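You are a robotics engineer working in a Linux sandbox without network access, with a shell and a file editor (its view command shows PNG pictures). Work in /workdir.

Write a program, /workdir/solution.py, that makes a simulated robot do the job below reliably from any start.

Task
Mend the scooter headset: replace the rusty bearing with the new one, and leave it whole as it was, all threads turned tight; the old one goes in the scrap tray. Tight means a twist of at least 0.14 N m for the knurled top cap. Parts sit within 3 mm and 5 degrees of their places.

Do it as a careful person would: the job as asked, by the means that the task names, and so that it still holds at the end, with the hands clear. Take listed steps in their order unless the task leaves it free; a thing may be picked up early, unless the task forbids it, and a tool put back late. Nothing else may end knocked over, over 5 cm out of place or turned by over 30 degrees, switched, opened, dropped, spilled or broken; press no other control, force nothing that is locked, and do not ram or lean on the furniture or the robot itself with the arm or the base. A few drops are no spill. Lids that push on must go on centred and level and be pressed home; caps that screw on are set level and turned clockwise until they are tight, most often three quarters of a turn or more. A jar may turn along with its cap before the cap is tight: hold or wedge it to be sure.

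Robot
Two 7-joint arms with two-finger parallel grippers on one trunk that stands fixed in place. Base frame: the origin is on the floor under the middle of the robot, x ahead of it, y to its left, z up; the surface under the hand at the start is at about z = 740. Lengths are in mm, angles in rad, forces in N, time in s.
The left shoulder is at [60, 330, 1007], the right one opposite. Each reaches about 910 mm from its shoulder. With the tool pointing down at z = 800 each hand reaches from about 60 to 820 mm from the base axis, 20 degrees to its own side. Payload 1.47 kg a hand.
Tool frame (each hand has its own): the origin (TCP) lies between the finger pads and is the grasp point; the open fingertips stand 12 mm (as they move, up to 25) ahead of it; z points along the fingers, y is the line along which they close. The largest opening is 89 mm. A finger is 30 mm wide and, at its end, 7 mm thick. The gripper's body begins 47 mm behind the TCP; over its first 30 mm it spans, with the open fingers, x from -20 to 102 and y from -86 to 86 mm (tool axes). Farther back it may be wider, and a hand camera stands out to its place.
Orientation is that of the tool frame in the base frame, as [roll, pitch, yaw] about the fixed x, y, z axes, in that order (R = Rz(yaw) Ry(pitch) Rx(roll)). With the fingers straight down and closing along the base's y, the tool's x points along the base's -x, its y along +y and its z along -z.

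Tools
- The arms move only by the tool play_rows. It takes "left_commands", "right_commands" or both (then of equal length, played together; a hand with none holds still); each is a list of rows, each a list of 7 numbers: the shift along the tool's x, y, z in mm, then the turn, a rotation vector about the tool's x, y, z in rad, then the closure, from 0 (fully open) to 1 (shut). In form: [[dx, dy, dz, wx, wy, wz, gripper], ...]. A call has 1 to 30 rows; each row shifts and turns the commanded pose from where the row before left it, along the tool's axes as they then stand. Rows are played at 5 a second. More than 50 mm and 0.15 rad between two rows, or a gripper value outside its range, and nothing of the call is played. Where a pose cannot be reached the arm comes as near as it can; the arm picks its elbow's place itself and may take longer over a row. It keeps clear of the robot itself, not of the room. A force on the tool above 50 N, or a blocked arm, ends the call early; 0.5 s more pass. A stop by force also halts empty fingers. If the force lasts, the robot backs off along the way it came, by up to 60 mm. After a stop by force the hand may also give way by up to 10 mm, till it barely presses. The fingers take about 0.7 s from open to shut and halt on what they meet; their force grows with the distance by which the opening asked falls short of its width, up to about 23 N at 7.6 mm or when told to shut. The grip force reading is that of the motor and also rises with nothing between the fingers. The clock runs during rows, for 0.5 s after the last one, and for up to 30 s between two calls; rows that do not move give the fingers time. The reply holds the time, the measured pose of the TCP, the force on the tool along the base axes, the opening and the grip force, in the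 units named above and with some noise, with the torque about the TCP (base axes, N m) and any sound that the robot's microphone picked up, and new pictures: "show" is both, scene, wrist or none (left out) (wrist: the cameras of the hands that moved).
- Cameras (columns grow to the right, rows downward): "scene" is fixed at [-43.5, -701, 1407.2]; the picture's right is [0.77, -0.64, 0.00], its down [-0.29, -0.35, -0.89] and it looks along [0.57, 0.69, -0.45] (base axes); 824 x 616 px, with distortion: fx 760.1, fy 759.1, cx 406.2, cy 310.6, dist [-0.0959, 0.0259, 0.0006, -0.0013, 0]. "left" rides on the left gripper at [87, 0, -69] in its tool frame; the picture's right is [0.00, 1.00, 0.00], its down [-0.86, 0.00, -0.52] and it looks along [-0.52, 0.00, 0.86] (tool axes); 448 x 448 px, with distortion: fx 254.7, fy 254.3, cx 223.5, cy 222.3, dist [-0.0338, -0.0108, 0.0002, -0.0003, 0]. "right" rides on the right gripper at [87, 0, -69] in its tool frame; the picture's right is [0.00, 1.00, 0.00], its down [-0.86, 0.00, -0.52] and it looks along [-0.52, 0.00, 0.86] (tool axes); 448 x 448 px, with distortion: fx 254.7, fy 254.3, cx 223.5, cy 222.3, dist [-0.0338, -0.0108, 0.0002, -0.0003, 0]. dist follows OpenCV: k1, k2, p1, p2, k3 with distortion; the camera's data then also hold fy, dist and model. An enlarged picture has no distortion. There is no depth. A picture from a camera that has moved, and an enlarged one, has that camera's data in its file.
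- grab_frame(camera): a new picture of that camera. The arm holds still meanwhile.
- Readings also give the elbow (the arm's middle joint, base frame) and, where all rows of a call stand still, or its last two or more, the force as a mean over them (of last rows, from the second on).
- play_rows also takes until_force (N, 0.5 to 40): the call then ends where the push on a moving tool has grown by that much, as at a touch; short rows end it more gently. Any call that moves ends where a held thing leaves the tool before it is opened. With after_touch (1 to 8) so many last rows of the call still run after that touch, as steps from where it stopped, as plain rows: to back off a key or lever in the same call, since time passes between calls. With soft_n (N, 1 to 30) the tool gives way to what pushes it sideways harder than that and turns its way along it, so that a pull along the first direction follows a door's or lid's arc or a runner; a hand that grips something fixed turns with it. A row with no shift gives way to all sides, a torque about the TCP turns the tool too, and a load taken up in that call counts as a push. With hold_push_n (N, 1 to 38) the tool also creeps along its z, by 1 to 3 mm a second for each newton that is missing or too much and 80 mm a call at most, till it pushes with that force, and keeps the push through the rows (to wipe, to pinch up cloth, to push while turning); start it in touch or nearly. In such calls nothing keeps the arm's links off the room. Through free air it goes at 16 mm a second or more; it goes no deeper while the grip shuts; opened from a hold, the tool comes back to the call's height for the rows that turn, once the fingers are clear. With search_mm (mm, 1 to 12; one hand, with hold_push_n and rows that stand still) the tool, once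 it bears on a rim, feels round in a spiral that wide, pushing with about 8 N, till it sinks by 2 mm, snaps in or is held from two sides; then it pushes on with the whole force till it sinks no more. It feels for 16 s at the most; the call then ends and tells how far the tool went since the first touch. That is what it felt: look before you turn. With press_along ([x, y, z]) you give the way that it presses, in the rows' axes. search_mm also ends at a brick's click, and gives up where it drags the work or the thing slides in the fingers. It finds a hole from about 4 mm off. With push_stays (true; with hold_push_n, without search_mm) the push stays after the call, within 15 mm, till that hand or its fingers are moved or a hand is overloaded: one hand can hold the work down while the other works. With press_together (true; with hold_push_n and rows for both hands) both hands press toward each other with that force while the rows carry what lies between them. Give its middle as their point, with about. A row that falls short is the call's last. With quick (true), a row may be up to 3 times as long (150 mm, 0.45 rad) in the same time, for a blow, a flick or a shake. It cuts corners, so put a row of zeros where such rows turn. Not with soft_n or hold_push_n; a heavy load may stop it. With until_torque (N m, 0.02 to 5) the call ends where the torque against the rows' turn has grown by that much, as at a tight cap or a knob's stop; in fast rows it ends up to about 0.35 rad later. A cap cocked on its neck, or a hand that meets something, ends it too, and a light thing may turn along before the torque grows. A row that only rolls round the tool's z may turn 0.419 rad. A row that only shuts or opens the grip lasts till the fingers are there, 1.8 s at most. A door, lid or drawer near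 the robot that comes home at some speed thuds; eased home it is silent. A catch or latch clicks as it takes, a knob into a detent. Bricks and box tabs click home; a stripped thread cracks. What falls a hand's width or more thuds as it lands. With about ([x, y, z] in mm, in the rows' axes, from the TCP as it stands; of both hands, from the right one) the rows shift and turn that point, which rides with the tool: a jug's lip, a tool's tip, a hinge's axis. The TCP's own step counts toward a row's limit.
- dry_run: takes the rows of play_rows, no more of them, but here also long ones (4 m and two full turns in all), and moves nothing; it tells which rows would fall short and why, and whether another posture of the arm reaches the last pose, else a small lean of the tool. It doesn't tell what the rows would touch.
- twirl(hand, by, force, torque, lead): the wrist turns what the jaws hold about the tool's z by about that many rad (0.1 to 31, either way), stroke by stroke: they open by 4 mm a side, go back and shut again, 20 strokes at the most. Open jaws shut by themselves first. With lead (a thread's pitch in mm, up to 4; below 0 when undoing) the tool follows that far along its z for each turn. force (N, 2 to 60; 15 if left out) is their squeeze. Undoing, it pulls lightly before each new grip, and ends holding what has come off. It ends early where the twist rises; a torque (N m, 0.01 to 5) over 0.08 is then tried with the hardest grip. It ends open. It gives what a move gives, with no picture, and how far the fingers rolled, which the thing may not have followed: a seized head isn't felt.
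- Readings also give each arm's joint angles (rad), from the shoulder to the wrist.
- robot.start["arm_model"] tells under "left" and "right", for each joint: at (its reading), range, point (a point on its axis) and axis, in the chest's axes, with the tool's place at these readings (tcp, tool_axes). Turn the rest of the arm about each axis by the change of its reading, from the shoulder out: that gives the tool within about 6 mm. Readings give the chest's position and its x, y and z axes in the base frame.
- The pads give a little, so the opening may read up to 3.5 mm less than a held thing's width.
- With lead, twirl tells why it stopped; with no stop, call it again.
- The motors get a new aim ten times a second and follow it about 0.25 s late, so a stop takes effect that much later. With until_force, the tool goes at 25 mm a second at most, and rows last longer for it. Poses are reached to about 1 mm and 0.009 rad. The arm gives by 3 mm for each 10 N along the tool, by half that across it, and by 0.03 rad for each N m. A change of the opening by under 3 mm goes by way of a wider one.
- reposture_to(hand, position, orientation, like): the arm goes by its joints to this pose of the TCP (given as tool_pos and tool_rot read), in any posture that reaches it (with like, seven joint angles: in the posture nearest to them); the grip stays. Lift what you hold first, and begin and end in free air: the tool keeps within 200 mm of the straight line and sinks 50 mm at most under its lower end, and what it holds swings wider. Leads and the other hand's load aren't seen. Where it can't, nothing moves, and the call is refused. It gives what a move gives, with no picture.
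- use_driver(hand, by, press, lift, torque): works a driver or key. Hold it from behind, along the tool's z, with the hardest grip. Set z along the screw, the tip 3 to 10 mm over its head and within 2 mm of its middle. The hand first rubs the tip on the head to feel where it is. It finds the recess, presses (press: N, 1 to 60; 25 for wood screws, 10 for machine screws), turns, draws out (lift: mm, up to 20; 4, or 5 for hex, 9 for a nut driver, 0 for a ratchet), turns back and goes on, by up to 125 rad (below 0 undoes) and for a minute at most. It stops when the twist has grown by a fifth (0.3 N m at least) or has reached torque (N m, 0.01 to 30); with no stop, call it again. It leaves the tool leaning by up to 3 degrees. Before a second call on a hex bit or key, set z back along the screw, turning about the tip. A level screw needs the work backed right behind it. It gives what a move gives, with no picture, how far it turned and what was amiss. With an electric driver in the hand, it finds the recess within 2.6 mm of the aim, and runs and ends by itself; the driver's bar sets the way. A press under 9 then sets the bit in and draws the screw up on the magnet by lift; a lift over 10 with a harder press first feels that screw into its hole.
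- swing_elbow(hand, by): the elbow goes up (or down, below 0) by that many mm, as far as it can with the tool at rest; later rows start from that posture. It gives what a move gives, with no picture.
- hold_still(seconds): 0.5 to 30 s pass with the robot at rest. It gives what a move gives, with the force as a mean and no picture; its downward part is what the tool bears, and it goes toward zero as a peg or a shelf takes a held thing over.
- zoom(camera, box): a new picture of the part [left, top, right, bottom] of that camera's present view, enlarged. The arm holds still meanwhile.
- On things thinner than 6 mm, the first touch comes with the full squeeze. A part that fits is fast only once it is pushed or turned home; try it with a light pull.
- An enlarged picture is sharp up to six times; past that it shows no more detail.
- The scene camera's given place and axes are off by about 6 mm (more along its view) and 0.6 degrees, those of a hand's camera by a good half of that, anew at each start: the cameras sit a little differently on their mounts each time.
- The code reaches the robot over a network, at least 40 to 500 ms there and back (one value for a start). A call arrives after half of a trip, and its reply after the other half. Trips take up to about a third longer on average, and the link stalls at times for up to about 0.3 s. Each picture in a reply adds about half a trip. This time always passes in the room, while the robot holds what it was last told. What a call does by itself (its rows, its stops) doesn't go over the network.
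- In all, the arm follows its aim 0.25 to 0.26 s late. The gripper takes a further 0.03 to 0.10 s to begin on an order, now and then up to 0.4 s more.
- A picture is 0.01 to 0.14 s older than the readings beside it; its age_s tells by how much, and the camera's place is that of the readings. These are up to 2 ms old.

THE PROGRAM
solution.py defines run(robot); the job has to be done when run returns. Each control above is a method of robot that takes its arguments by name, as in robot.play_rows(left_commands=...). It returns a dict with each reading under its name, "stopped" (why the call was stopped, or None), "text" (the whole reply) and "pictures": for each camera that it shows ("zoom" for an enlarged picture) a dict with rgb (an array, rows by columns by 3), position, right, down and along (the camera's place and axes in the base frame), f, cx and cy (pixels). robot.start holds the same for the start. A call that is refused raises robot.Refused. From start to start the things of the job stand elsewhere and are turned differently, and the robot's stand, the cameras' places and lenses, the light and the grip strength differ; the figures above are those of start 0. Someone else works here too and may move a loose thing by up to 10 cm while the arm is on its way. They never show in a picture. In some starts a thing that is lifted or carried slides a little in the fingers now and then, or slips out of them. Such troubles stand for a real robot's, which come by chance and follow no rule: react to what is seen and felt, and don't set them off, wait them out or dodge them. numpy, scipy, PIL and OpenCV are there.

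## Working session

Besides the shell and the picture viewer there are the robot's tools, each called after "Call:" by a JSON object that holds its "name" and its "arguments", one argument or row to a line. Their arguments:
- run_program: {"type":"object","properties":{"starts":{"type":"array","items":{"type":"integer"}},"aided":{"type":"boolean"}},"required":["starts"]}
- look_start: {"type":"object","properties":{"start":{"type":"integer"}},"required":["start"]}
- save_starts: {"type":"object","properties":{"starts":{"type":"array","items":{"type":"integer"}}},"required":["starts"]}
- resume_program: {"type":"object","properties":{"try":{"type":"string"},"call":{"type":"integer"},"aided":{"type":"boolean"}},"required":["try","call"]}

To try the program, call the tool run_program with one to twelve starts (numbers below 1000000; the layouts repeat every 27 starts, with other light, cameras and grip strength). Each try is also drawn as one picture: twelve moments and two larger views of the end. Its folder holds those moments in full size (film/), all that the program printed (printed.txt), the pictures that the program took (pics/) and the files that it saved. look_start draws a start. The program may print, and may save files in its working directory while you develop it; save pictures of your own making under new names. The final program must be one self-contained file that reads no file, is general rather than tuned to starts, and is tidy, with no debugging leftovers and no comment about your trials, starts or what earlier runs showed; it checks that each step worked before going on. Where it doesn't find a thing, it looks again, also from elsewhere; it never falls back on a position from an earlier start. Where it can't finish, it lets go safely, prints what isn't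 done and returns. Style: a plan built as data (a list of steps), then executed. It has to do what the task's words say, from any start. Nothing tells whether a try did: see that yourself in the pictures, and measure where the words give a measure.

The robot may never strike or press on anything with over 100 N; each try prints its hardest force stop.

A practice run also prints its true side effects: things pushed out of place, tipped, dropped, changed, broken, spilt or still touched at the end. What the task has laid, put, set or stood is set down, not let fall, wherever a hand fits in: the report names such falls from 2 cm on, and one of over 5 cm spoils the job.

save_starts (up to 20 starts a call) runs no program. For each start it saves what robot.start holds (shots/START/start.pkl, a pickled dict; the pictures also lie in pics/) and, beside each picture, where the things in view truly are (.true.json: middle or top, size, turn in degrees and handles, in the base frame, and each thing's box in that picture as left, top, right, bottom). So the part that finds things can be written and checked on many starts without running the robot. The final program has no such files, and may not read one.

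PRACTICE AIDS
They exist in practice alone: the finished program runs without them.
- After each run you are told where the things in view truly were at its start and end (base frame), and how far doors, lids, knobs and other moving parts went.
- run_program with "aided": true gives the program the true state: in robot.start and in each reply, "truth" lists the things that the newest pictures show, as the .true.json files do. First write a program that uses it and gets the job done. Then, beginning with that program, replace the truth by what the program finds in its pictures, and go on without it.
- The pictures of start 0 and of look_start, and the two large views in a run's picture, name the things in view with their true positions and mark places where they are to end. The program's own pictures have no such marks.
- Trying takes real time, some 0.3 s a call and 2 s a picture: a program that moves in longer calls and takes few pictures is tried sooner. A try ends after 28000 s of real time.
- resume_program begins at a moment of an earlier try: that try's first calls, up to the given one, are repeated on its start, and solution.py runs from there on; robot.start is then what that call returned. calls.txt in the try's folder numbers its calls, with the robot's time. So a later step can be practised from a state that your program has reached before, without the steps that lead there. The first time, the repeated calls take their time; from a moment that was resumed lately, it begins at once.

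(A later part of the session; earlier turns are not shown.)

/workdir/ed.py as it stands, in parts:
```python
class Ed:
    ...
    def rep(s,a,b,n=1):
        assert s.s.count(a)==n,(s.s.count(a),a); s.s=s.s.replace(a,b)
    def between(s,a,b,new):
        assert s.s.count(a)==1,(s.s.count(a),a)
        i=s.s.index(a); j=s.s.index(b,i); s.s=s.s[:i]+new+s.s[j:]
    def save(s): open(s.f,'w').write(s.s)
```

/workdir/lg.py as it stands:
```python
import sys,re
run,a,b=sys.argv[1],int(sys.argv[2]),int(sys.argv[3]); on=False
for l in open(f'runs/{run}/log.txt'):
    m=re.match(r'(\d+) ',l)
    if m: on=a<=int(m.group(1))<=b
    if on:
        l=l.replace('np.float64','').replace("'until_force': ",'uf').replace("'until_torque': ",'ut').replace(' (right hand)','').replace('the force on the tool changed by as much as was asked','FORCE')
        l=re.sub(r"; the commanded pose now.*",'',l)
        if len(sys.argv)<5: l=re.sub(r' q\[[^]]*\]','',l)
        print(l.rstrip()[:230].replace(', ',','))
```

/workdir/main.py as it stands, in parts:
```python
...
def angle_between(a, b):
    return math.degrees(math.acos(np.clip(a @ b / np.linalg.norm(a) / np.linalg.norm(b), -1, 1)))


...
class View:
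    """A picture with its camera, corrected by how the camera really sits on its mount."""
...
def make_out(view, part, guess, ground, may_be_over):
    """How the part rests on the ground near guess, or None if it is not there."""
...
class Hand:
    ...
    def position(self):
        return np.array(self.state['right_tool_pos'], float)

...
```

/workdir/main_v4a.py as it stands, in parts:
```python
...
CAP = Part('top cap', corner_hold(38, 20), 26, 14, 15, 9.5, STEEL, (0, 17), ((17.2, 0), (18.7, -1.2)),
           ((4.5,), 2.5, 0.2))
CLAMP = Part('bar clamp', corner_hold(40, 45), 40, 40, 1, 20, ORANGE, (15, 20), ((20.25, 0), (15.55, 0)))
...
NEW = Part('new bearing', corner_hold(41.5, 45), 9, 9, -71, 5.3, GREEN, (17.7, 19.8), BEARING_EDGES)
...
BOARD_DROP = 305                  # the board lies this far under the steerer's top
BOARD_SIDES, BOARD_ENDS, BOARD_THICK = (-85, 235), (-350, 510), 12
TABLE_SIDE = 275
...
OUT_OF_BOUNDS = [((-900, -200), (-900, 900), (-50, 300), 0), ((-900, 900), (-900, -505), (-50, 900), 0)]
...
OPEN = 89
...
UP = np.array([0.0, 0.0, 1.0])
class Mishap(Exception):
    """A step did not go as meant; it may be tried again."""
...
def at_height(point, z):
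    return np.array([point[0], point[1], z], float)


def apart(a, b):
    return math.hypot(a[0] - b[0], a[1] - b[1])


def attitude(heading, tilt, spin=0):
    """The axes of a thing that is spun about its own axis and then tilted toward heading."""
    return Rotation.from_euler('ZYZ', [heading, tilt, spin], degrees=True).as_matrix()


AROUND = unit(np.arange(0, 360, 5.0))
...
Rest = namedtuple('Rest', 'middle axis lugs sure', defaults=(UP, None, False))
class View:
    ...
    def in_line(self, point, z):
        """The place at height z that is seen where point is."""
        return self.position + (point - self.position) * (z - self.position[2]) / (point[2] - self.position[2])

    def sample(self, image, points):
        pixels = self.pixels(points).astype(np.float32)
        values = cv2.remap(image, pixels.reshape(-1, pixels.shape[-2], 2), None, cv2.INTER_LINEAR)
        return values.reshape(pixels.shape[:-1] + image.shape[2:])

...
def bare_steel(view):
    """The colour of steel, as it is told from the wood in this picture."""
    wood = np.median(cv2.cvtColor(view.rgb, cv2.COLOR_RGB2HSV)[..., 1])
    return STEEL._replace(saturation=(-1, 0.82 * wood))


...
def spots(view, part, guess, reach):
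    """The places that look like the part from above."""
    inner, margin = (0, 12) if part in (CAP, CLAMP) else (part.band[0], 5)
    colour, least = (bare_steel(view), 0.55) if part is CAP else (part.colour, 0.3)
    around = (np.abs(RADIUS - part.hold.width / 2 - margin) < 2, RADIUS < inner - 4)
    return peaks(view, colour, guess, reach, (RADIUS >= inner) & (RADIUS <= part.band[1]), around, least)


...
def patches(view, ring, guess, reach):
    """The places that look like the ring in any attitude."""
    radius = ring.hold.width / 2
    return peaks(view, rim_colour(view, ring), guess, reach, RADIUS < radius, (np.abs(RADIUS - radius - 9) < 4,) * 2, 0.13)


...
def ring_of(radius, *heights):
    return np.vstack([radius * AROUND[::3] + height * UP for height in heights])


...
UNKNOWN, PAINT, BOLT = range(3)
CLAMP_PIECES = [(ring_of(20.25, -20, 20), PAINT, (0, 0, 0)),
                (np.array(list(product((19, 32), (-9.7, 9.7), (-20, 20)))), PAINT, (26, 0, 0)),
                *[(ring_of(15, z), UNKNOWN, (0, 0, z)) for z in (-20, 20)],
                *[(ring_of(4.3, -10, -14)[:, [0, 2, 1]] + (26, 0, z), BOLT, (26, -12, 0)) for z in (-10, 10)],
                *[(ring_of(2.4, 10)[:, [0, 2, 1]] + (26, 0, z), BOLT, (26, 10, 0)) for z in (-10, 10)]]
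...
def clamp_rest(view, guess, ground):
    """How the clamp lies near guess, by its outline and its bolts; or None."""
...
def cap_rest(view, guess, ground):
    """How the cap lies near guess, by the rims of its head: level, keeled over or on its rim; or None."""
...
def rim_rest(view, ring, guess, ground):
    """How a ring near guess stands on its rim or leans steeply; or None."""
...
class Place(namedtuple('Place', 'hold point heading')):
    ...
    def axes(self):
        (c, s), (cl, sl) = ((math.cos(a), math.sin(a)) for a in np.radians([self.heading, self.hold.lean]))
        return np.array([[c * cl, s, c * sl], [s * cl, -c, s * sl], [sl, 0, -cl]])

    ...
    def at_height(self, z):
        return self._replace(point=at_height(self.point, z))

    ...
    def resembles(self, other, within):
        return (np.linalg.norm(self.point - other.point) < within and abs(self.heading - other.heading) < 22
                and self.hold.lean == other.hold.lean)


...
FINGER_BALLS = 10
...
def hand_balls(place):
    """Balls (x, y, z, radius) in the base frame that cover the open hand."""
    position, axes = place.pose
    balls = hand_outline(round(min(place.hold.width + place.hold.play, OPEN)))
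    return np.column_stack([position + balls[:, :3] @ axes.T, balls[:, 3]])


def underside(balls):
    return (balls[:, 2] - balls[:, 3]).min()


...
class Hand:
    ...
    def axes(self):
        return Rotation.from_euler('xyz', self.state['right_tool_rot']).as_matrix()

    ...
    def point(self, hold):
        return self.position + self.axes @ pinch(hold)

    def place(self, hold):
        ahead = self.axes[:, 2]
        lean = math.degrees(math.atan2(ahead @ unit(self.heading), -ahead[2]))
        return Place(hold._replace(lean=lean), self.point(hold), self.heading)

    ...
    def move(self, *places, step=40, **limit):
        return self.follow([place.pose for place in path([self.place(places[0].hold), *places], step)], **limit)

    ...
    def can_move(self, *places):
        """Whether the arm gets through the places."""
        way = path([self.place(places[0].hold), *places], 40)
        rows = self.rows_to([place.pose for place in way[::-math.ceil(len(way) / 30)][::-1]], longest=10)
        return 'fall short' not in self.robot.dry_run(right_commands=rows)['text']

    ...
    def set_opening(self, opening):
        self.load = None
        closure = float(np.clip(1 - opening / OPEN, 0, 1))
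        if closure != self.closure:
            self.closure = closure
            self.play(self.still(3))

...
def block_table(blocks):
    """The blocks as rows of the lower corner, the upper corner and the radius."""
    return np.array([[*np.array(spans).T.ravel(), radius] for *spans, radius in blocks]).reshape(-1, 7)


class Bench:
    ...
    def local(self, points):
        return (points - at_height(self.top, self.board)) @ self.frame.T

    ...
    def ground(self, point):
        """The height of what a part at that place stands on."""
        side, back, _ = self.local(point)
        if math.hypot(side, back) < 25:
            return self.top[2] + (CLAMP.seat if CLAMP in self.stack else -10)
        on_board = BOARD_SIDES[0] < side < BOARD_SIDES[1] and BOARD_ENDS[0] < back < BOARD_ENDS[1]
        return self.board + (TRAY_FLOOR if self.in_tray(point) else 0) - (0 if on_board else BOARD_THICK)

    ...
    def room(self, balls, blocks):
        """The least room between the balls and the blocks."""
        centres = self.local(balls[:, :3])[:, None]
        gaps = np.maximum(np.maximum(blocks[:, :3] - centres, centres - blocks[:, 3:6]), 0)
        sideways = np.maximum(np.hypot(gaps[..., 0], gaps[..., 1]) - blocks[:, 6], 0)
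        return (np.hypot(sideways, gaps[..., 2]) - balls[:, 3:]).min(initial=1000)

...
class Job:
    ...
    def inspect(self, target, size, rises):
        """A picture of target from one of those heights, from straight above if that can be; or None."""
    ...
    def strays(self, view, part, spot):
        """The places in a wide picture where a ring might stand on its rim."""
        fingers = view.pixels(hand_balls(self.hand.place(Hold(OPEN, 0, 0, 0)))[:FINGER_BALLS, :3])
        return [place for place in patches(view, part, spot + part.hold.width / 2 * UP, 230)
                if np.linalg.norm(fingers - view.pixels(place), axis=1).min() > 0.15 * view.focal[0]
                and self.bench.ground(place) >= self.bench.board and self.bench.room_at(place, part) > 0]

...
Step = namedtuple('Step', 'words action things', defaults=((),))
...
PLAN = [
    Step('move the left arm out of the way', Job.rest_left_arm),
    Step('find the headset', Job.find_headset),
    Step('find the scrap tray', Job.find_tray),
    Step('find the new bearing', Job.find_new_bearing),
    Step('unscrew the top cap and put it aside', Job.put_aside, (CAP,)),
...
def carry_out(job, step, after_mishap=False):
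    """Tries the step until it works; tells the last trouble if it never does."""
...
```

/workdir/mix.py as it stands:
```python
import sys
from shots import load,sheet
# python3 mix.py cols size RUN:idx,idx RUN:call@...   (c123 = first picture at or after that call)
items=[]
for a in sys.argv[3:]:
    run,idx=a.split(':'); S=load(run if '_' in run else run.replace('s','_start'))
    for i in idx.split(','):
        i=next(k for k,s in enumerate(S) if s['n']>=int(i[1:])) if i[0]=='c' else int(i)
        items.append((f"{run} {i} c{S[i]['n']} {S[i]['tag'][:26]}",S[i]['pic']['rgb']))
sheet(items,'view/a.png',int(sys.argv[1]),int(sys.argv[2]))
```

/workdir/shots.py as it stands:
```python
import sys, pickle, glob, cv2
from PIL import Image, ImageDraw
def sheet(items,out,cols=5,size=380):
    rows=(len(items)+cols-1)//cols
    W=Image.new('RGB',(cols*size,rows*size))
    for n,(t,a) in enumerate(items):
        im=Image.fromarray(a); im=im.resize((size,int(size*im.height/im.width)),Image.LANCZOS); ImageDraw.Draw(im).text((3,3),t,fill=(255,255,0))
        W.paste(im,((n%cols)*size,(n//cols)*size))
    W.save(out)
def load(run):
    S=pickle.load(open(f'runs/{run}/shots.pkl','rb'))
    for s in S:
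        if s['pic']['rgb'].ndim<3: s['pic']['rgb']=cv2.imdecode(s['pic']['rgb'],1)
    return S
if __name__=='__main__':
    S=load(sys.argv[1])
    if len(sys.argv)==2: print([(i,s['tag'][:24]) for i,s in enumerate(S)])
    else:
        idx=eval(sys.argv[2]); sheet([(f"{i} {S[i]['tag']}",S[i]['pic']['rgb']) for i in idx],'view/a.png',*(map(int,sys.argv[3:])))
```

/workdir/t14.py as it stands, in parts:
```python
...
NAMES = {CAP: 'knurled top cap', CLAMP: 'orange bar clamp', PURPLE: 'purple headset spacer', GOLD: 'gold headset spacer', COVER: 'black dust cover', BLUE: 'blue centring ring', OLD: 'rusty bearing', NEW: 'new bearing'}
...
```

```bash
cd /workdir; python3 mix.py 3 440 024s108:74,75,76 024s102:c635,c645,c659; python3 lg.py 024_start102 600 636 | cut -c1-180; cat t15.py
```

```text
600 t981.7 close_on:purple<pick_up:purple 3  p[472.1,-179.8,780.0] h89.9 w35.4 F[-0.05,0.04,0.19] T0.02
601 t984.3 pick_up:purple<take:purple 10 {uf12} p[472.3,-179.8,815.0] h89.9 w35.4 F[-0.04,-0.08,-0.15] T-0.02
602 PIC 77 see_in_hand:purple<take:purple
      fit_circles [473.92,-172.53,795.87] d[1.6,0.6,0.8] share 0.85
604 t987.0 go<bring:purple 8  p[483.1,-39.3,827.4] h90.6 w35.4 F[0.49,0.34,-0.44] T0.05
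606 t990.8 go<bring:purple 15  p[620.4,-36.8,1111.8] h90.2 w35.4 F[0.09,-0.22,-0.29] T-0.02
607 t992.1 thread_on:purple<bring:purple 3  p[621.0,-40.3,1090.3] h90.3 w35.4 F[0.06,-0.04,-0.54] T-0.02
608 PIC 78 see_in_hand:purple<thread_on:purple
      fit_circles [622.28,-32.88,1071.1] d[1.4,0.9,0.8] share 0.70
      fit_circles [623.68,-32.78,1055.65] d[1.8,-0.1,-0.0] share 0.52
      fit_circles [623.68,-32.78,1055.65] d[1.8,-0.1,-0.0] share 0.52
609 t993.8 thread_on:purple<bring:purple 3  p[620.9,-40.5,1087.4] h90.2 w35.4 F[-0.1,0.32,-0.12] T0.0
610 t995.5 thread_on:purple<bring:purple 11 {uf3.5} p[620.1,-40.2,1081.5] h90.2 w35.4 F[0.1,0.2,-0.7] T-0.01 ["stopped in row 5: FORCE
611 t996.5 thread_on:purple<bring:purple 2  p[620.2,-40.4,1081.5] h90.3 w35.4 F[0.17,1.9,0.45] T0.0
612 t997.7 thread_on:purple<bring:purple 3  p[621.1,-41.8,1089.3] h90.0 w35.4 F[0.07,-0.25,0.05] T-0.02
613 PIC 79 see_in_hand:purple<thread_on:purple
      fit_circles [622.51,-33.98,1070.46] d[1.5,1.4,1.1] share 0.62
      fit_circles [623.48,-32.28,1055.65] d[1.6,0.4,0.0] share 0.41
      fit_circles [623.48,-32.28,1055.65] d[1.6,0.4,0.0] share 0.41
614 t999.4 thread_on:purple<bring:purple 3  p[619.8,-40.5,1087.7] h90.1 w35.4 F[-0.19,-0.08,-0.24] T-0.01
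615 t1000.7 thread_on:purple<bring:purple 3  p[620.7,-41.1,1087.7] h90.1 w35.4 F[-0.12,-0.06,0.02] T0.01
616 t1001.9 thread_on:purple<bring:purple 3  p[619.8,-40.4,1086.7] h90.6 w35.4 F[0.28,-0.17,-0.09] T-0.01
617 t1003.2 thread_on:purple<bring:purple 3  p[620.3,-40.6,1087.2] h90.1 w35.4 F[0.31,0.04,-0.12] T-0.02
618 t1006.2 thread_on:purple<bring:purple 12 {uf3.5} p[621.5,-40.0,1070.9] h90.1 w35.4 F[0.21,-0.29,-0.07] T-0.04
619 t1009.1 thread_on:purple<bring:purple 12 {uf6} p[619.7,-40.3,1036.6] h90.4 w35.4 F[0.8,1.2,0.8] T0.01 ["stopped in row 11: FORCE
620 t1010.1 thread_on:purple<bring:purple 2  p[619.7,-40.3,1036.6] h90.3 w35.4 F[0.21,0.88,0.9] T-0.02
621 t1011.5 leave_headset<fit:purple 3  p[619.6,-40.3,1036.7] h90.3 w53.2 F[0.02,-0.04,0.3] T-0.01
622 t1013.4 leave_headset<fit:purple 6  p[618.5,-43.0,1114.0] h90.3 w53.2 F[0.29,0.27,0.15] T0.01
624 t1015.4 go<look_at_headset:purple 6  p[624.9,-89.5,1113.0] h90.3 w53.2 F[0.11,0.34,0.41] T0.0
625 PIC 80 look_at_headset:purple<fit:purple
      fit_circles [621.71,-32.49,1055.65] d[-0.2,0.2,-0.0] share 0.81
626 t1017.3 locate:bar<_told:bar 3  p[624.9,-89.5,1112.9] h90.3 w88.6 F[0.09,-0.08,-0.25] T-0.02
628 t1021.3 go<inspect 16  p[471.7,-245.4,852.8] h90.3 w88.6 F[0.35,-0.01,-0.74] T-0.03
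      option (16,[88.6,45.0,-15.0,0.0],[472.5,-252.8,830.7],90,[0.0,0.0,0.0],None) cpu 0.1
629 PIC 81 inspect<locate:bar
      spots bar clamp
      make_out None
631 t1024.2 go<inspect 9  p[472.6,-346.2,938.5] h90.2 w88.6 F[-0.23,-0.19,-0.02] T-0.01
      option (95,[88.6,45.0,-15.0,0.0],[472.9,-344.9,920.7],90,[0.0,0.0,0.0],None) cpu 0.1
632 PIC 82 inspect<likely_places:bar
      spots bar clamp [559.5,-270.8,772.7]
634 t1027.3 go<inspect 10  p[472.8,-315.2,845.2] h60.7 w88.6 F[0.43,-0.18,-0.53] T-0.02
      option (82,[88.6,45.0,-15.0,0.0],[473.1,-317.2,830.7],60,[0.0,0.0,0.0],None) cpu 0.1
635 PIC 83 inspect<locate:bar
      spots bar clamp [559.3,-272.4,778.7]
      make_out bar clamp [557.2,-271.0,770.7] axis[0.7,-0.7,0.0] lugs[0.7,0.6,-0.3] sure False
    locate 625-635 bar clamp [65.6,238.2,20.0] tilt 90 sure False; miss [-1.8,3.0,-1.3] {'size': [53.0,40.0,40.0],'tilt': 0,'foot_top_z': [752.0,792.0]}
from t14 import *
import collections
runs=[p.split('/')[1] for p in sorted(glob.glob('runs/021_*'))] if len(sys.argv)<2 else [p.split('/')[1] for p in sorted(glob.glob(f'runs/{sys.argv[1]}*'))]
R=collections.defaultdict(lambda:[0,0,0,0,0,0]); miss=[]
for r,i,s,T in cases(runs):
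    v=View(s['pic'],s['mount'])
    if 'likely' in s['tag']:
        if i%3: continue
        c=v.position+v.axes[:,2]*(760-v.position[2])/v.axes[2,2]
        for part in NAMES:
            g=at_height(c,752+min(part.height,22)); f=spots(v,part,g,230); p=[] if part in(CAP,CLAMP) else patches(v,part,g,230)
            t=T.get(NAMES[part]); R[part.name][0]+=1
            ok=lambda x: t and apart(x,t['centre'])<20
            R[part.name][1]+=sum(not ok(x) for x in f); R[part.name][2]+=sum(not ok(x) for x in p)
            if t and t['centre'][2]<785:
                px=v.pixels(np.array(t['centre']))
                if px.min()>40 and px.max()<v.rgb.shape[0]-40:
                    R[part.name][3]+=1; a,b=any(map(ok,f)),any(map(ok,p)); R[part.name][4]+=a; R[part.name][5]+=b
                    if not(a or b): miss.append((r[-3:],i,part.name[:6]))
    else:
        part=next(p for p in NAMES if s['tag'].split(':')[1].split('<')[0]==p.name.split()[0]); t=T.get(NAMES[part])
        c=v.position+v.axes[:,2]*(752+part.height-v.position[2])/v.axes[2,2]
        rest=make_out(v,part,c,752)
        near=t and t['centre'][2]<785 and apart(t['centre'],c)<30
        if (rest is None and near) or (rest and (not t or apart(rest.middle,t['centre'])>7 or abs(angle_between(rest.axis,UP)-t['tilt'])>10 and not(t['tilt']==180 and part.underside is None and part is not CLAMP))) :
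            print(r[-3:],i,part.name,rest and (np.round(rest.middle),np.round(rest.axis,1),rest.sure),t and (t['centre'],t['tilt']))
print('pics, false spots, false patches, present, by spots, by patches');[print(k,v) for k,v in R.items()];print(miss)
```

View /workdir/view/a.png

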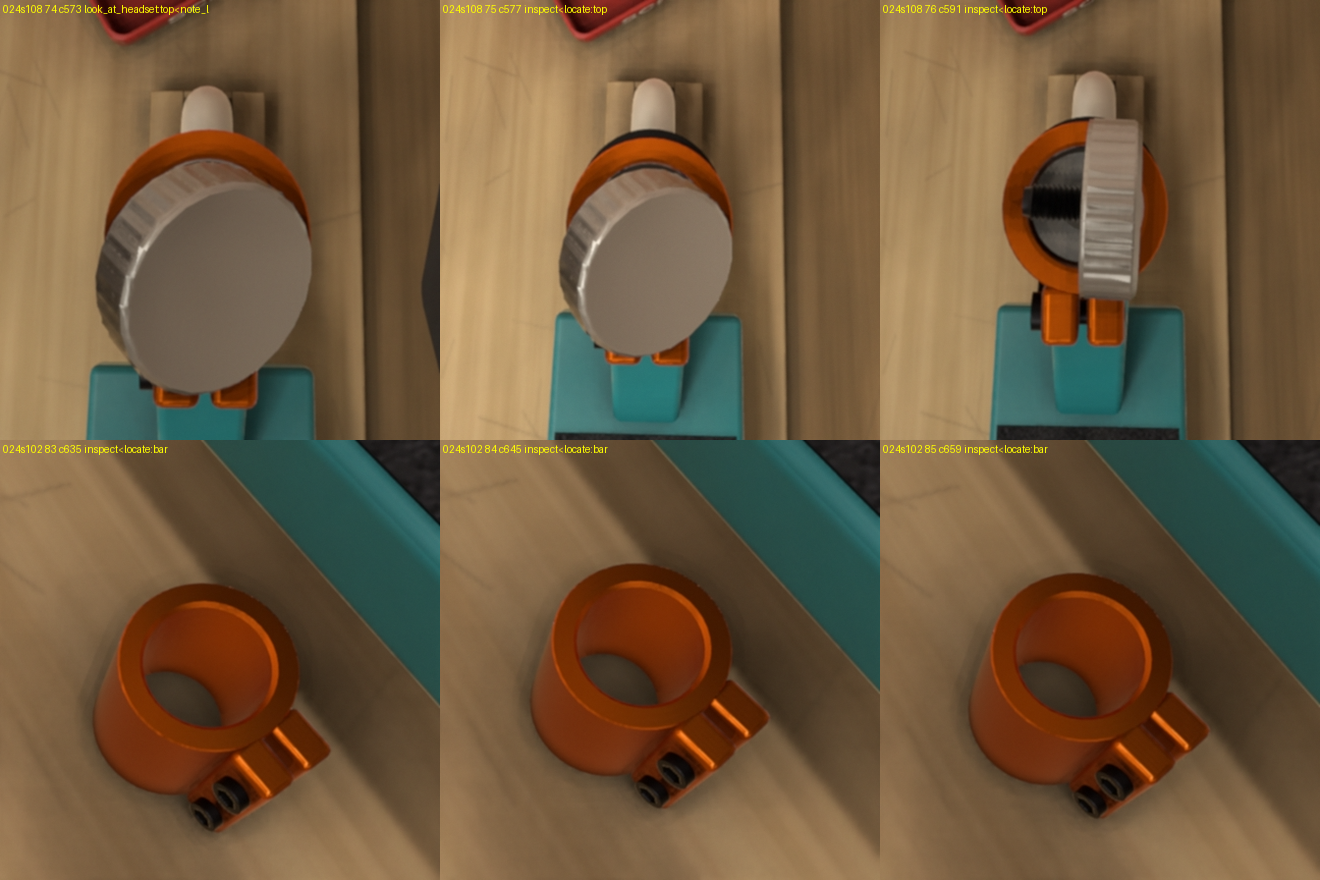

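```bash
cd /workdir; cat ed.py; cat t14.py; cat t16.py; python3 - <<'E'
from ed import Ed
e=Ed()
# A: wrist housing
e.rep("""            balls += [[*point, 55] for point in np.linspace(points[3], points[5], 5)[:-1]]
""","""            housing = [points[5] + side * axes[5] for side in (-35, 35)]
            balls += [[*point, 52] for point in (*np.linspace(points[3], points[5], 5)[:-1], *housing)]
""")
e.rep("""        if balls is None or underside(balls) < bench.board + 10:
            return False
        return bench.room(balls, blocks) >= min(10, bench.room(balls[:4], blocks) - 3) and hand.can_move(*places)
""","""        if balls is None or underside(balls) < min(bench.board + 3, underside(balls[:FOREARM_BALLS]) - 1):
            return False
        needed = min(10, bench.room(balls[:FOREARM_BALLS], blocks) - 3)
        return bench.room(balls, blocks) >= needed and hand.can_move(*places)
""")
e.rep("FINGER_BALLS = 10\n","FINGER_BALLS, FOREARM_BALLS = 10, 6\n")
# B: bounds
e.rep("""OUT_OF_BOUNDS = [((-900, -200), (-900, 900), (-50, 300), 0), ((-900, 900), (-900, -505), (-50, 900), 0)]
""","""OUT_OF_BOUNDS = [((-900, -135), (-170, 900), (-50, 300), 0), ((-900, -200), (-900, 900), (-50, 300), 0),
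                 ((-900, 900), (-900, -505), (-50, 900), 0)]
""")
e.rep("""    def post(self, top, radius):
""","""    def footing(self, part, point):
        \"\"\"The height of what that part stands on at that place: the ground or another part.\"\"\"
        return max([self.ground(point), *[top[2] for top in self.perches(part) if apart(top, point) < 15]])

    def perches(self, part):
        \"\"\"The tops of the other loose parts, if that part may have fallen on one of them.\"\"\"
        return [rest.middle + other.body / 2 * UP for other, rest in self.lying.items()
                if other is not part and part in self.fallen]

    def in_bounds(self, point):
        ball = np.array([[*at_height(point, self.board), 0]])
        return self.local(point)[0] < TABLE_SIDE and self.room(ball, block_table(OUT_OF_BOUNDS)) > 10

    def post(self, top, radius):
""")
e.rep("""            for guess in spots(view, part, spot + min(part.height, 22) * UP, 230)[:3]:
                if bench.local(guess)[0] < TABLE_SIDE and all(apart(guess, other) > 20 for other in tried):
                    tried.append(guess)
                    yield guess
            if part not in (CAP, CLAMP):
                doubtful += [place for place in self.strays(view, part, spot)
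                             if all(apart(place, other) > 20 for other in doubtful)]
""","""            guesses = list(filter(bench.in_bounds, spots(view, part, spot + min(part.height, 22) * UP, 230)))[:3]
            for perch in bench.perches(part):
                guesses += spots(view, part, perch + part.height * UP, 12)
            for guess in guesses:
                if all(apart(guess, other) > 20 for other in tried):
                    tried.append(guess)
                    yield guess
            if part is not CLAMP:
                doubtful += [place for place in self.strays(view, part, spot)
                             if all(apart(place, other) > 20 for other in doubtful)]
""")
e.rep("""                ground = bench.ground(guess)
                view = self.inspect(""","""                ground = bench.footing(part, guess)
                view = self.inspect(""")
e.rep("""                if apart(rest.middle, guess) < 9 and bench.ground(rest.middle) == ground:""",
"""                if apart(rest.middle, guess) < 9 and bench.footing(part, rest.middle) == ground:""")
e.rep("""        height = max(point[2] - 5, self.bench.ground(point) + 2 + 15 * math.sin(math.radians(abs(lean))))""",
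"""        height = max(point[2] - 5, self.bench.footing(part, point) + 2 + 15 * math.sin(math.radians(abs(lean))))""")
e.rep("""        \"\"\"The places in a wide picture where a ring might stand on its rim.\"\"\"""",
"""        \"\"\"The places in a wide picture where the part might stand on its rim.\"\"\"""")
# C: guarded travel
e.rep("""        self.trail.append([self.hand.place(way[0].hold), *way])
        self.hand.move(*way)
""","""        \"\"\"Follows a way; behind the scooter, where little is known, ready to stop at a touch.\"\"\"
        hand = self.hand
        self.trail.append([hand.place(way[0].hold), *way])
        side, _, height = self.bench.local(way[-1].point)
        if side > -40 or height > BOARD_DROP:
            hand.move(*way)
        elif hand.move(*way, until_force=10):
            hand.barred.append(way[-1])
            raise Mishap('the hand met something behind the scooter')
""")
# D: barred places
e.rep("""        self.lost = None          # the part that has just slipped
""","""        self.lost = None          # the part that has just slipped
        self.aim = None           # the place that it was last sent to
        self.barred = []          # the aims on the way to which it was stopped
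""")
e.rep("""            if not limit or 'asked' not in stopped:
                raise""","""            if not limit or 'asked' not in stopped:
                self.barred.append(self.aim)
                raise""")
e.rep("""    def move(self, *places, step=40, **limit):
""","""    def move(self, *places, step=40, **limit):
        self.aim = places[-1]
""")
e.rep("""        if cost > 250 or underside(hand_balls(place)[FINGER_BALLS:]) < bench.board + 2:
            return math.inf
""","""        if cost > 250 or underside(hand_balls(place)[FINGER_BALLS:]) < bench.board + 2:
            return math.inf
        if any(place.resembles(other, 90) for other in self.hand.barred):
            cost += 1000
""")
# G: clamp
e.rep("""UNKNOWN, PAINT, BOLT = range(3)
""","""GROUND, PAINT, BOLT = range(3)
""")
e.rep("""                *[(ring_of(15, z), UNKNOWN, (0, 0, z)) for z in (-20, 20)],
""","")
e.rep("""def clamp_rest(view, guess, ground):""","""def clamp_rest(view, guess, ground, may_be_over):""")
e.rep("""        for corners, shade, _ in sorted(CLAMP_PIECES, key=lambda piece: -np.linalg.norm(eye - piece[2])):
            pixels = (view.pixels(middle + corners @ axes.T) * scale * 8).astype(np.int32)
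            cv2.fillConvexPoly(drawing, cv2.convexHull(pixels), shade, shift=3)
        gain = (2 * paint[drawing == PAINT] - 1).sum() + 4 * (bolts[drawing == BOLT] - 0.3).sum()
        return -gain / max(paint.sum(), 2500)
""","""
        def outline(corners):
            return cv2.convexHull((view.pixels(middle + corners @ axes.T) * scale * 8).astype(np.int32))

        for corners, shade, _ in sorted(CLAMP_PIECES, key=lambda piece: -np.linalg.norm(eye - piece[2])):
            cv2.fillConvexPoly(drawing, outline(corners), shade, shift=3)
        area, bore = cv2.intersectConvexConvex(*map(outline, CLAMP_MOUTHS))
        if area > 0:
            cv2.fillConvexPoly(drawing, bore.astype(np.int32), GROUND, shift=3)
        gain = (2 * paint[drawing == PAINT] - 1).sum() + 4 * (bolts[drawing == BOLT] - 0.3).sum()
        return -gain / max(paint.sum(), 2500) + (0.1 if tilt and not may_be_over else 0)
""")
e.rep("""# The ways in which it can lie:""","""CLAMP_MOUTHS = (ring_of(14.6, -20), ring_of(14.6, 20))
# The ways in which it can lie:""")
e.rep("""    found = spots(view, part, view.in_line(guess, ground + min(part.height, 28)), 30)
    if not found:
""","""    middle = view.in_line(guess, ground + min(part.height, 28))
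    found = spots(view, part, middle, 30)
    if not found and part is CAP and may_be_over:
        found = patches(view, part, middle, 30)
    if not found:
""")
e.rep("""        rest = (cap_rest if part is CAP else clamp_rest)(view, rough, ground)
""","""        rest = cap_rest(view, rough, ground) if part is CAP else clamp_rest(view, rough, ground, may_be_over)
""")
e.rep("bare_steel(view) if ring is NEW else ring.colour","bare_steel(view) if ring in (NEW, CAP) else ring.colour")
# H: deeper grip on a doubtful cap
e.rep("""            depth = part.grip if rest.axis[2] > 0 or part is CLAMP else part.body - 1.2
""","""            depth = part.grip if rest.sure or part is CLAMP else (part.height if rest.axis[2] > 0 else part.body) - 2
""")
# I
e.rep("""                failed.append(option.place)
""","""                failed.append(option.place)
                bench.fallen.add(part)
""")
# E
e.rep("""    def withdraw(self):
""","""    def let_go(self):
        \"\"\"The last resort: lowers what the hand holds till it touches something, and opens.\"\"\"
        hand = self.hand
        if hand.load:
            hand.move(hand.place(hand.hold).at_height(self.bench.board - BOARD_THICK), step=4, until_force=3)
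        hand.set_opening(OPEN)

    def withdraw(self):
""")
e.rep("""            if job.bench:
                carry_out(job, PLAN[-1], after_mishap=True)
""","""            if job.bench and carry_out(job, PLAN[-1], after_mishap=True):
                carry_out(job, Step('let go', Job.let_go))
""")
e.save()
E
python3 -c "import main"
```

```text
class Ed:
    def __init__(s,f='main.py'): s.f=f; s.s=open(f).read()
    def rep(s,a,b,n=1):
        assert s.s.count(a)==n,(s.s.count(a),a); s.s=s.s.replace(a,b)
    def between(s,a,b,new):
        assert s.s.count(a)==1,(s.s.count(a),a)
        i=s.s.index(a); j=s.s.index(b,i); s.s=s.s[:i]+new+s.s[j:]
    def save(s): open(s.f,'w').write(s.s)
import sys,glob,pickle,numpy as np,cv2
from shots import load
import main as m
from main import *
NAMES = {CAP: 'knurled top cap', CLAMP: 'orange bar clamp', PURPLE: 'purple headset spacer', GOLD: 'gold headset spacer', COVER: 'black dust cover', BLUE: 'blue centring ring', OLD: 'rusty bearing', NEW: 'new bearing'}
def cases(runs):
    for r in runs:
        for i,s in enumerate(load(r)):
            if s['truth'] and s['tag'].startswith('inspect'): yield r,i,s,{t['name']:t for t in s['truth']}
if __name__=='__main__':
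  runs=[p.split('/')[1] for p in sorted(glob.glob('runs/021_*'))]
  for part in (OLD,COVER):
    rows=[]
    for r,i,s,T in cases(runs):
        t=T.get(NAMES[part])
        if not t or t['centre'][2]>780: continue
        v=View(s['pic'],s['mount']); c=np.array(t['centre'])+4.5*UP; px=v.pixels(c)
        if px.min()<30 or px.max()>v.rgb.shape[0]-30: continue
        hsv=cv2.cvtColor(cv2.blur(v.rgb,(2,2)),cv2.COLOR_RGB2HSV)
        f=lambda rad: np.median(v.sample(hsv,(c+rad*AROUND)[None])[0],0)
        rows.append((r[-3:],i,f(np.mean(part.band)),f(8),f(part.hold.width/2+5),np.median(hsv[...,2])))
    print(part.name,len(rows))
    for x in rows[::max(1,len(rows)//14)]: print(x[0],x[1],*[np.round(a,2) for a in x[2:]])
import glob, numpy as np
from main import *
from shots import load
for r in sorted(glob.glob('runs/023_*')+glob.glob('runs/020_*')):
    r=r.split('/')[1]
    for i,s in enumerate(load(r)):
        if s['tag'].startswith('see_in_hand:bar'):
            v=View(s['pic'],s['mount']); R=Rotation.from_euler('xyz',s['rot']).as_matrix()
            e=np.array(s['pos'])+R@pinch(CLAMP.hold)+20*UP
            top,sh=fit_circles(v,e,CLAMP.edges,6,8)
            out=[]
            for rad in (14.3,14.6,14.9):
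                b,s2=fit_circles(v,top-40*UP,((rad,0),),7,0); out.append(f'{np.round(b[:2]-top[:2],1)} {s2:.2f}')
            print(r[-3:],i,s['tag'][-8:],np.round(top-e,1),f'{sh:.2f}',*out)
```

```bash
cd /workdir; python3 - <<'E'
from ed import Ed
e=Ed()
e.rep("""            depth = part.grip if rest.sure or part is CLAMP else (part.height if rest.axis[2] > 0 else part.body) - 2
""","""            depth = part.grip if rest.axis[2] > 0 or part is CLAMP else part.body - 1.2
            if part is CAP and rest.axis[2] > 0 and not rest.sure:
                depth = part.height - 4
""")
e.save()
E
cat > t21.py <<'E'
import sys,glob,numpy as np,collections
from multiprocessing import Pool
from shots import load
import main as new, main_v4a as old
from t14 import NAMES
def one(r):
    out=[]
    for i,s in enumerate(load(r)):
        if not(s['truth'] and s['tag'].startswith('inspect<locate')): continue
        T={t['name']:t for t in s['truth']}; nm=s['tag'].split(':')[1].split('<')[0]
        if nm not in sys.argv[1].split(','): continue
        res=[]
        for m in (old,new):
            part={p.name.split()[0]:p for p in (m.CAP,m.CLAMP,m.PURPLE,m.GOLD,m.COVER,m.BLUE,m.OLD,m.NEW)}[nm]
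            t=T.get(NAMES[{p.name:p for p in NAMES}[part.name]])
            v=m.View(s['pic'],s['mount']); ground=1058 if t and t['centre'][2]>1000 and s['pos'][2]>1100 and m.apart(s['pos'],t['centre'])<40 else 752
            # the zoom's middle pixel
            ray=v.ray(np.array(v.rgb.shape[1::-1])/2); c=v.position+ray*(ground+part.height-v.position[2])/ray[2]
            rest=m.make_out(v,part,c,ground,True)
            near=bool(t and abs(t['centre'][2]-ground)<40 and m.apart(t['centre'],c)<30)
            if rest is None: res.append('miss' if near else 'ok')
            elif not t or m.apart(rest.middle,t['centre'])>30: res.append('phantom')
            elif m.apart(rest.middle,t['centre'])>9 or abs(m.angle_between(rest.axis,m.UP)-t['tilt'])>12 and not(t['tilt']==180 and part.underside is None and part is not m.CLAMP): res.append(f"wrong{m.angle_between(rest.axis,m.UP):.0f}/{t['tilt']}")
            else: res.append('ok')
        out.append((r,i,nm,t and t['tilt'] if near else None,*res))
    return out
if __name__=='__main__':
    runs=[p.split('/')[1] for pre in sys.argv[2].split(',') for p in sorted(glob.glob(f'runs/{pre}_*'))]
    with Pool(2) as p: R=sum(p.map(one,runs,1),[])
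    print(collections.Counter((r[2],r[3] and round(r[3]/45)*45,r[4][:5],r[5][:5]) for r in R))
    for r in R:
        if r[4:]!=('ok','ok'): print(r)
E
export OMP_NUM_THREADS=1; time python3 t21.py bar,top 021,022,024; cat drops.py
```

```text
Counter({('bar', 0, 'ok', 'ok'): 54, ('top', 0, 'ok', 'ok'): 51, ('top', None, 'ok', 'ok'): 42, ('bar', 90, 'ok', 'ok'): 20, ('bar', None, 'ok', 'ok'): 13, ('top', None, 'phant', 'phant'): 11, ('top', None, 'ok', 'phant'): 11, ('top', 45, 'ok', 'ok'): 8, ('bar', 0, 'wrong', 'ok'): 3, ('top', 90, 'miss', 'wrong'): 2, ('top', 45, 'miss', 'ok'): 1, ('top', 180, 'ok', 'ok'): 1, ('top', 45, 'wrong', 'wrong'): 1, ('top', 90, 'miss', 'ok'): 1})
('021_start110', 12, 'top', 41, 'miss', 'ok')
('024_start102', 15, 'top', None, 'phantom', 'phantom')
('024_start102', 16, 'top', None, 'phantom', 'phantom')
('024_start102', 83, 'bar', 0, 'wrong90/0', 'ok')
('024_start102', 84, 'bar', 0, 'wrong90/0', 'ok')
('024_start102', 85, 'bar', 0, 'wrong90/0', 'ok')
('024_start108', 75, 'top', 35, 'wrong0/35', 'wrong0/35')
('024_start108', 76, 'top', 88, 'miss', 'wrong0/88')
('024_start108', 82, 'top', None, 'ok', 'phantom')
('024_start108', 86, 'top', None, 'ok', 'phantom')
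('024_start108', 90, 'top', 88, 'miss', 'ok')
('024_start108', 94, 'top', None, 'phantom', 'phantom')
('024_start108', 99, 'top', None, 'phantom', 'phantom')
('024_start108', 101, 'top', None, 'phantom', 'phantom')
('024_start108', 105, 'top', None, 'phantom', 'phantom')
('024_start108', 107, 'top', None, 'phantom', 'phantom')
('024_start108', 112, 'top', None, 'ok', 'phantom')
('024_start108', 113, 'top', None, 'ok', 'phantom')
('024_start108', 116, 'top', 88, 'miss', 'wrong0/88')
('024_start108', 119, 'top', None, 'ok', 'phantom')
('024_start108', 121, 'top', None, 'ok', 'phantom')
('024_start108', 127, 'top', None, 'ok', 'phantom')
('024_start108', 130, 'top', None, 'phantom', 'phantom')
('024_start108', 132, 'top', None, 'phantom', 'phantom')
('024_start108', 140, 'top', None, 'ok', 'phantom')
('024_start108', 144, 'top', None, 'ok', 'phantom')
('024_start108', 151, 'top', None, 'ok', 'phantom')
('024_start108', 153, 'top', None, 'phantom', 'phantom')
('024_start108', 159, 'top', None, 'ok', 'phantom')
('024_start108', 164, 'top', None, 'phantom', 'phantom')
import glob, re, numpy as np
from shots import load, sheet
NAMES = {'top': 'knurled top cap', 'bar': 'orange bar clamp', 'purple': 'purple headset spacer', 'gold': 'gold headset spacer', 'dust': 'black dust cover', 'centring': 'blue centring ring', 'rusty': 'rusty bearing', 'new': 'new bearing'}
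def falls():
    out=[]
    for d in sorted(glob.glob('runs/016_start*'), key=lambda s:int(s.split('start')[1])):
        S=load(d[5:])
        for i,s in enumerate(S):
            if s['tag'].startswith('fall:') and s['pic']['rgb'].shape[1]==824 and i+2<len(S):
                key=s['tag'].split(':')[1].split('<')[0]
                t=None
                for k in (0,1,2):
                    for x in S[i+k]['truth'] or []:
                        if x['name']==NAMES[key]: t=x
                out.append(dict(run=d[9:],key=key,wide=S[i+1],close=S[i+2],truth=t))
    return out
if __name__=='__main__':
    import pickle
    F=falls(); pickle.dump(F,open('falls.pkl','wb')); print(len(F))
    for f in F:
        if f['key'] in('top','bar') or (f['truth'] and f['truth'].get('tilt',0)>3): print(f['run'],f['key'],{k:v for k,v in (f['truth'] or {}).items() if k not in('name','box')})
real	1m18.081s
user	2m20.295s
sys	0m5.004s
```

```bash
cd /workdir; python3 mix.py 6 250 024s102:15,16 024s108:82,86,94,99,101,105,112,113,119,121,127,130,140,144,151,159,76,90,116 021s110:12
```

```text
(no output)
```

View /workdir/view/a.png

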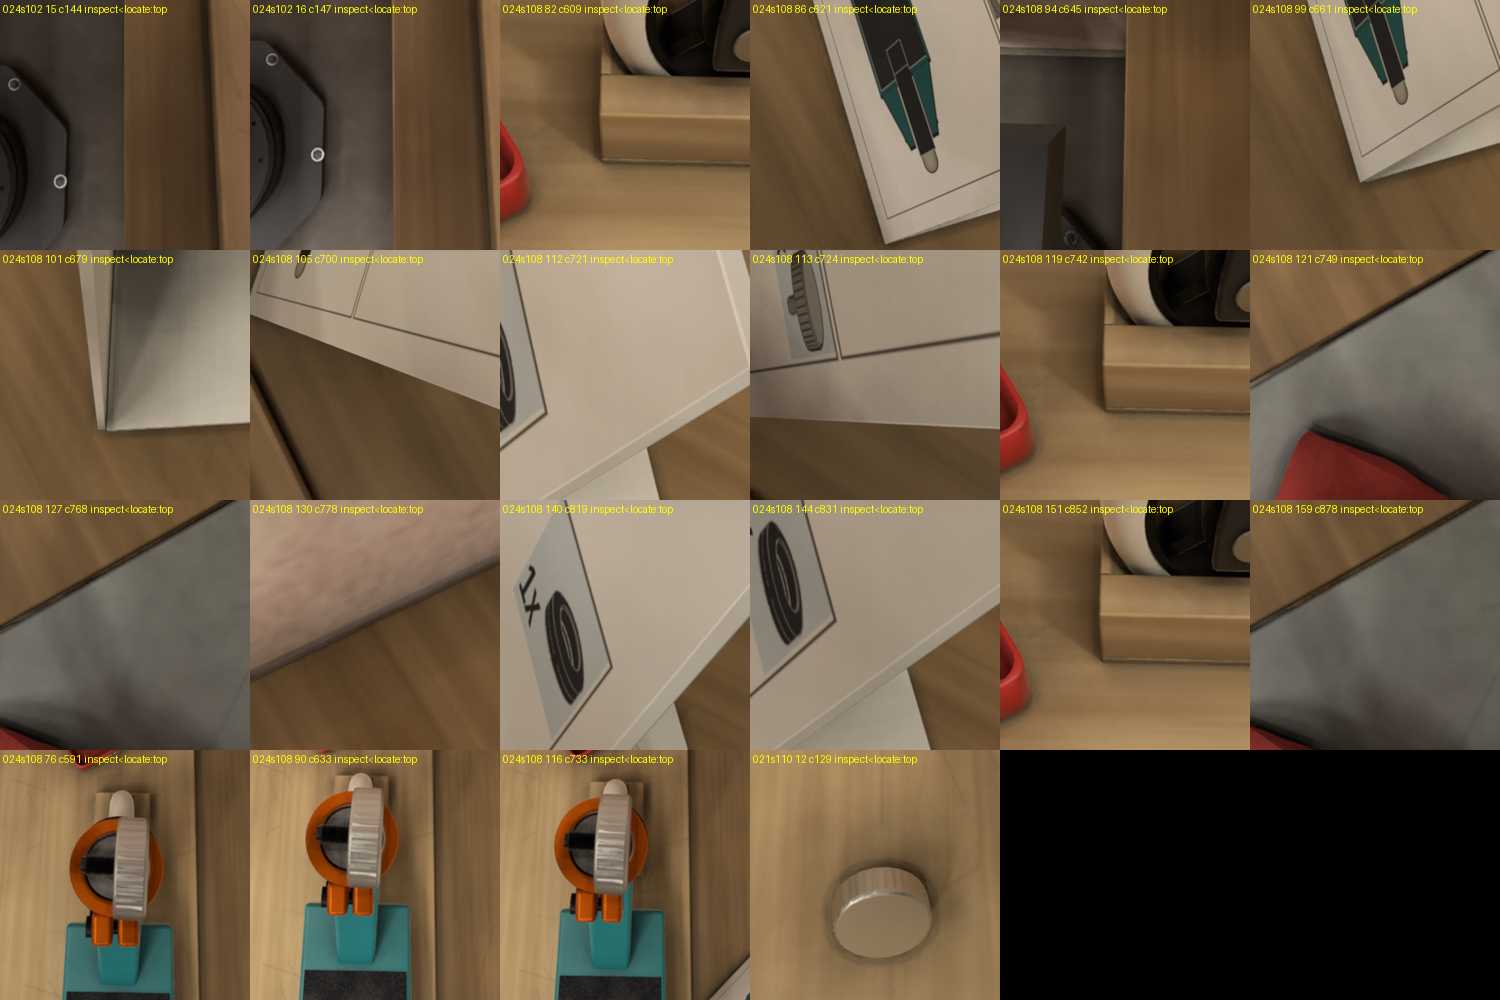

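```bash
cd /workdir; python3 - <<'E'
from ed import Ed
e=Ed()
e.between("def cap_rest(view, guess, ground):","def rim_rest(",'''def cap_rest(view, guess, ground):
    """How the cap lies near guess, by the rims of its head: level, keeled over or on its rim; or None."""
    sight = view.position - guess
    shades = cv2.GaussianBlur(np.sqrt(view.rgb), (0, 0), 0.3 * view.focal[0] / np.linalg.norm(sight))
    grid = np.array([[(x, y, 0.0)] for x, y in product(range(-12, 13), repeat=2)])

    def edginess(points, tangents):
        across = np.cross(tangents, sight)
        across *= 0.7 / np.linalg.norm(across, axis=1, keepdims=True)
        inner, outer = (view.sample(shades, points + sign * across) for sign in (-1, 1))
        return np.minimum(np.linalg.norm(outer - inner, axis=-1) / 0.08, 1)

    def fit(heading, tilt, height):
        middles, axes = view.in_line(guess, ground + height) + grid, attitude(heading, tilt)
        ways, axis = AROUND[::2] @ axes.T, axes[:, 2]
        near = math.copysign(CAP.body / 2, sight @ axis) * axis
        shown = ways @ sight > 0
        rims = np.vstack([near + 18.6 * ways, 18.6 * ways[shown] - near])
        score = (edginess(middles + rims, np.cross(axis, np.vstack([ways, ways[shown]]))) - 0.35).sum(-1) / len(ways)
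        if tilt == 90:
            ends = np.array([side * axes[:, 1] + along * axis for side in (-18.6, 18.6) for along in (-5, -2, 2, 5)])
            score *= edginess(middles + ends, axis[None]).reshape(-1, 2, 4).mean(-1).min(-1)
        return score.max(), Rest(middles[np.argmax(score), 0], axis)

    score, rest = max(fit(0, 0, 19), fit(0, 0, 7), key=lambda result: result[0])
    if score < 0.82:
        tumbled = [fit(heading, *way) for heading in range(0, 360, 10) for way in ((41, 17.7), (90, 19))]
        score, rest = max((score, rest), *tumbled, key=lambda result: result[0])
    if abs(rest.axis[2]) < 0.1:
        ends = view.sample(view.rgb, rest.middle + np.array([[[-13], [13]]]) * rest.axis).max(-1)[0]
        rest = rest._replace(axis=rest.axis * (1 if ends[0] < ends[1] else -1))
    DEBUG.append(round(score, 2))
    return rest if score > 0.5 else None

DEBUG = []
''')
e.save()
E
sed -i 's/out.append((r,i,nm,t and t\[.tilt.\] if near else None,\*res))/out.append((r,i,nm,t and t["tilt"] if near else None,*res,getattr(new,"DEBUG",[])[:])); getattr(new,"DEBUG",[]).clear()/; s/if r\[4:\]!=/if r[3] or r[4:6]!=/' t21.py
export OMP_NUM_THREADS=1; time python3 t21.py top 021,022,024
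```

```text
Counter({('top', 0, 'ok', 'ok'): 51, ('top', None, 'ok', 'ok'): 50, ('top', None, 'phant', 'ok'): 10, ('top', 45, 'ok', 'ok'): 8, ('top', 90, 'miss', 'wrong'): 3, ('top', None, 'ok', 'phant'): 3, ('top', 45, 'miss', 'ok'): 1, ('top', 180, 'ok', 'ok'): 1, ('top', 45, 'wrong', 'wrong'): 1, ('top', None, 'phant', 'phant'): 1})
('021_start104', 14, 'top', 41, 'ok', 'ok', [np.float32(0.72)])
('021_start104', 15, 'top', 41, 'ok', 'ok', [np.float32(0.64)])
('021_start110', 12, 'top', 41, 'miss', 'ok', [np.float32(0.79)])
('021_start110', 14, 'top', 41, 'ok', 'ok', [np.float32(0.67)])
('024_start100', 75, 'top', 41, 'ok', 'ok', [np.float32(0.68)])
('024_start100', 76, 'top', 41, 'ok', 'ok', [np.float32(0.6)])
('024_start102', 15, 'top', None, 'phantom', 'ok', [np.float32(0.11)])
('024_start102', 16, 'top', None, 'phantom', 'ok', [np.float32(0.24)])
('024_start102', 20, 'top', 180, 'ok', 'ok', [np.float32(0.85)])
('024_start102', 21, 'top', 41, 'ok', 'ok', [np.float32(0.7)])
('024_start102', 22, 'top', 41, 'ok', 'ok', [np.float32(0.74)])
('024_start104', 15, 'top', 41, 'ok', 'ok', [np.float32(0.71)])
('024_start108', 75, 'top', 35, 'wrong0/35', 'wrong0/35', [np.float32(0.88)])
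('024_start108', 76, 'top', 88, 'miss', 'wrong0/88', [np.float32(0.86)])
('024_start108', 82, 'top', None, 'ok', 'phantom', [np.float32(0.56)])
('024_start108', 90, 'top', 88, 'miss', 'wrong0/88', [np.float32(0.78)])
('024_start108', 94, 'top', None, 'phantom', 'ok', [np.float32(0.19)])
('024_start108', 99, 'top', None, 'phantom', 'ok', [np.float32(0.34)])
('024_start108', 101, 'top', None, 'phantom', 'ok', [np.float32(0.17)])
('024_start108', 105, 'top', None, 'phantom', 'ok', [np.float32(0.2)])
('024_start108', 107, 'top', None, 'phantom', 'ok', [np.float32(0.2)])
('024_start108', 116, 'top', 88, 'miss', 'wrong0/88', [np.float32(0.84)])
('024_start108', 119, 'top', None, 'ok', 'phantom', [np.float32(0.56)])
('024_start108', 130, 'top', None, 'phantom', 'phantom', [np.float32(0.55)])
('024_start108', 132, 'top', None, 'phantom', 'ok', [np.float32(0.18)])
('024_start108', 151, 'top', None, 'ok', 'phantom', [np.float32(0.59)])
('024_start108', 153, 'top', None, 'phantom', 'ok', [np.float32(0.15)])
('024_start108', 164, 'top', None, 'phantom', 'ok', [np.float32(0.15)])
real	0m33.610s
user	0m44.948s
sys	0m2.802s
```

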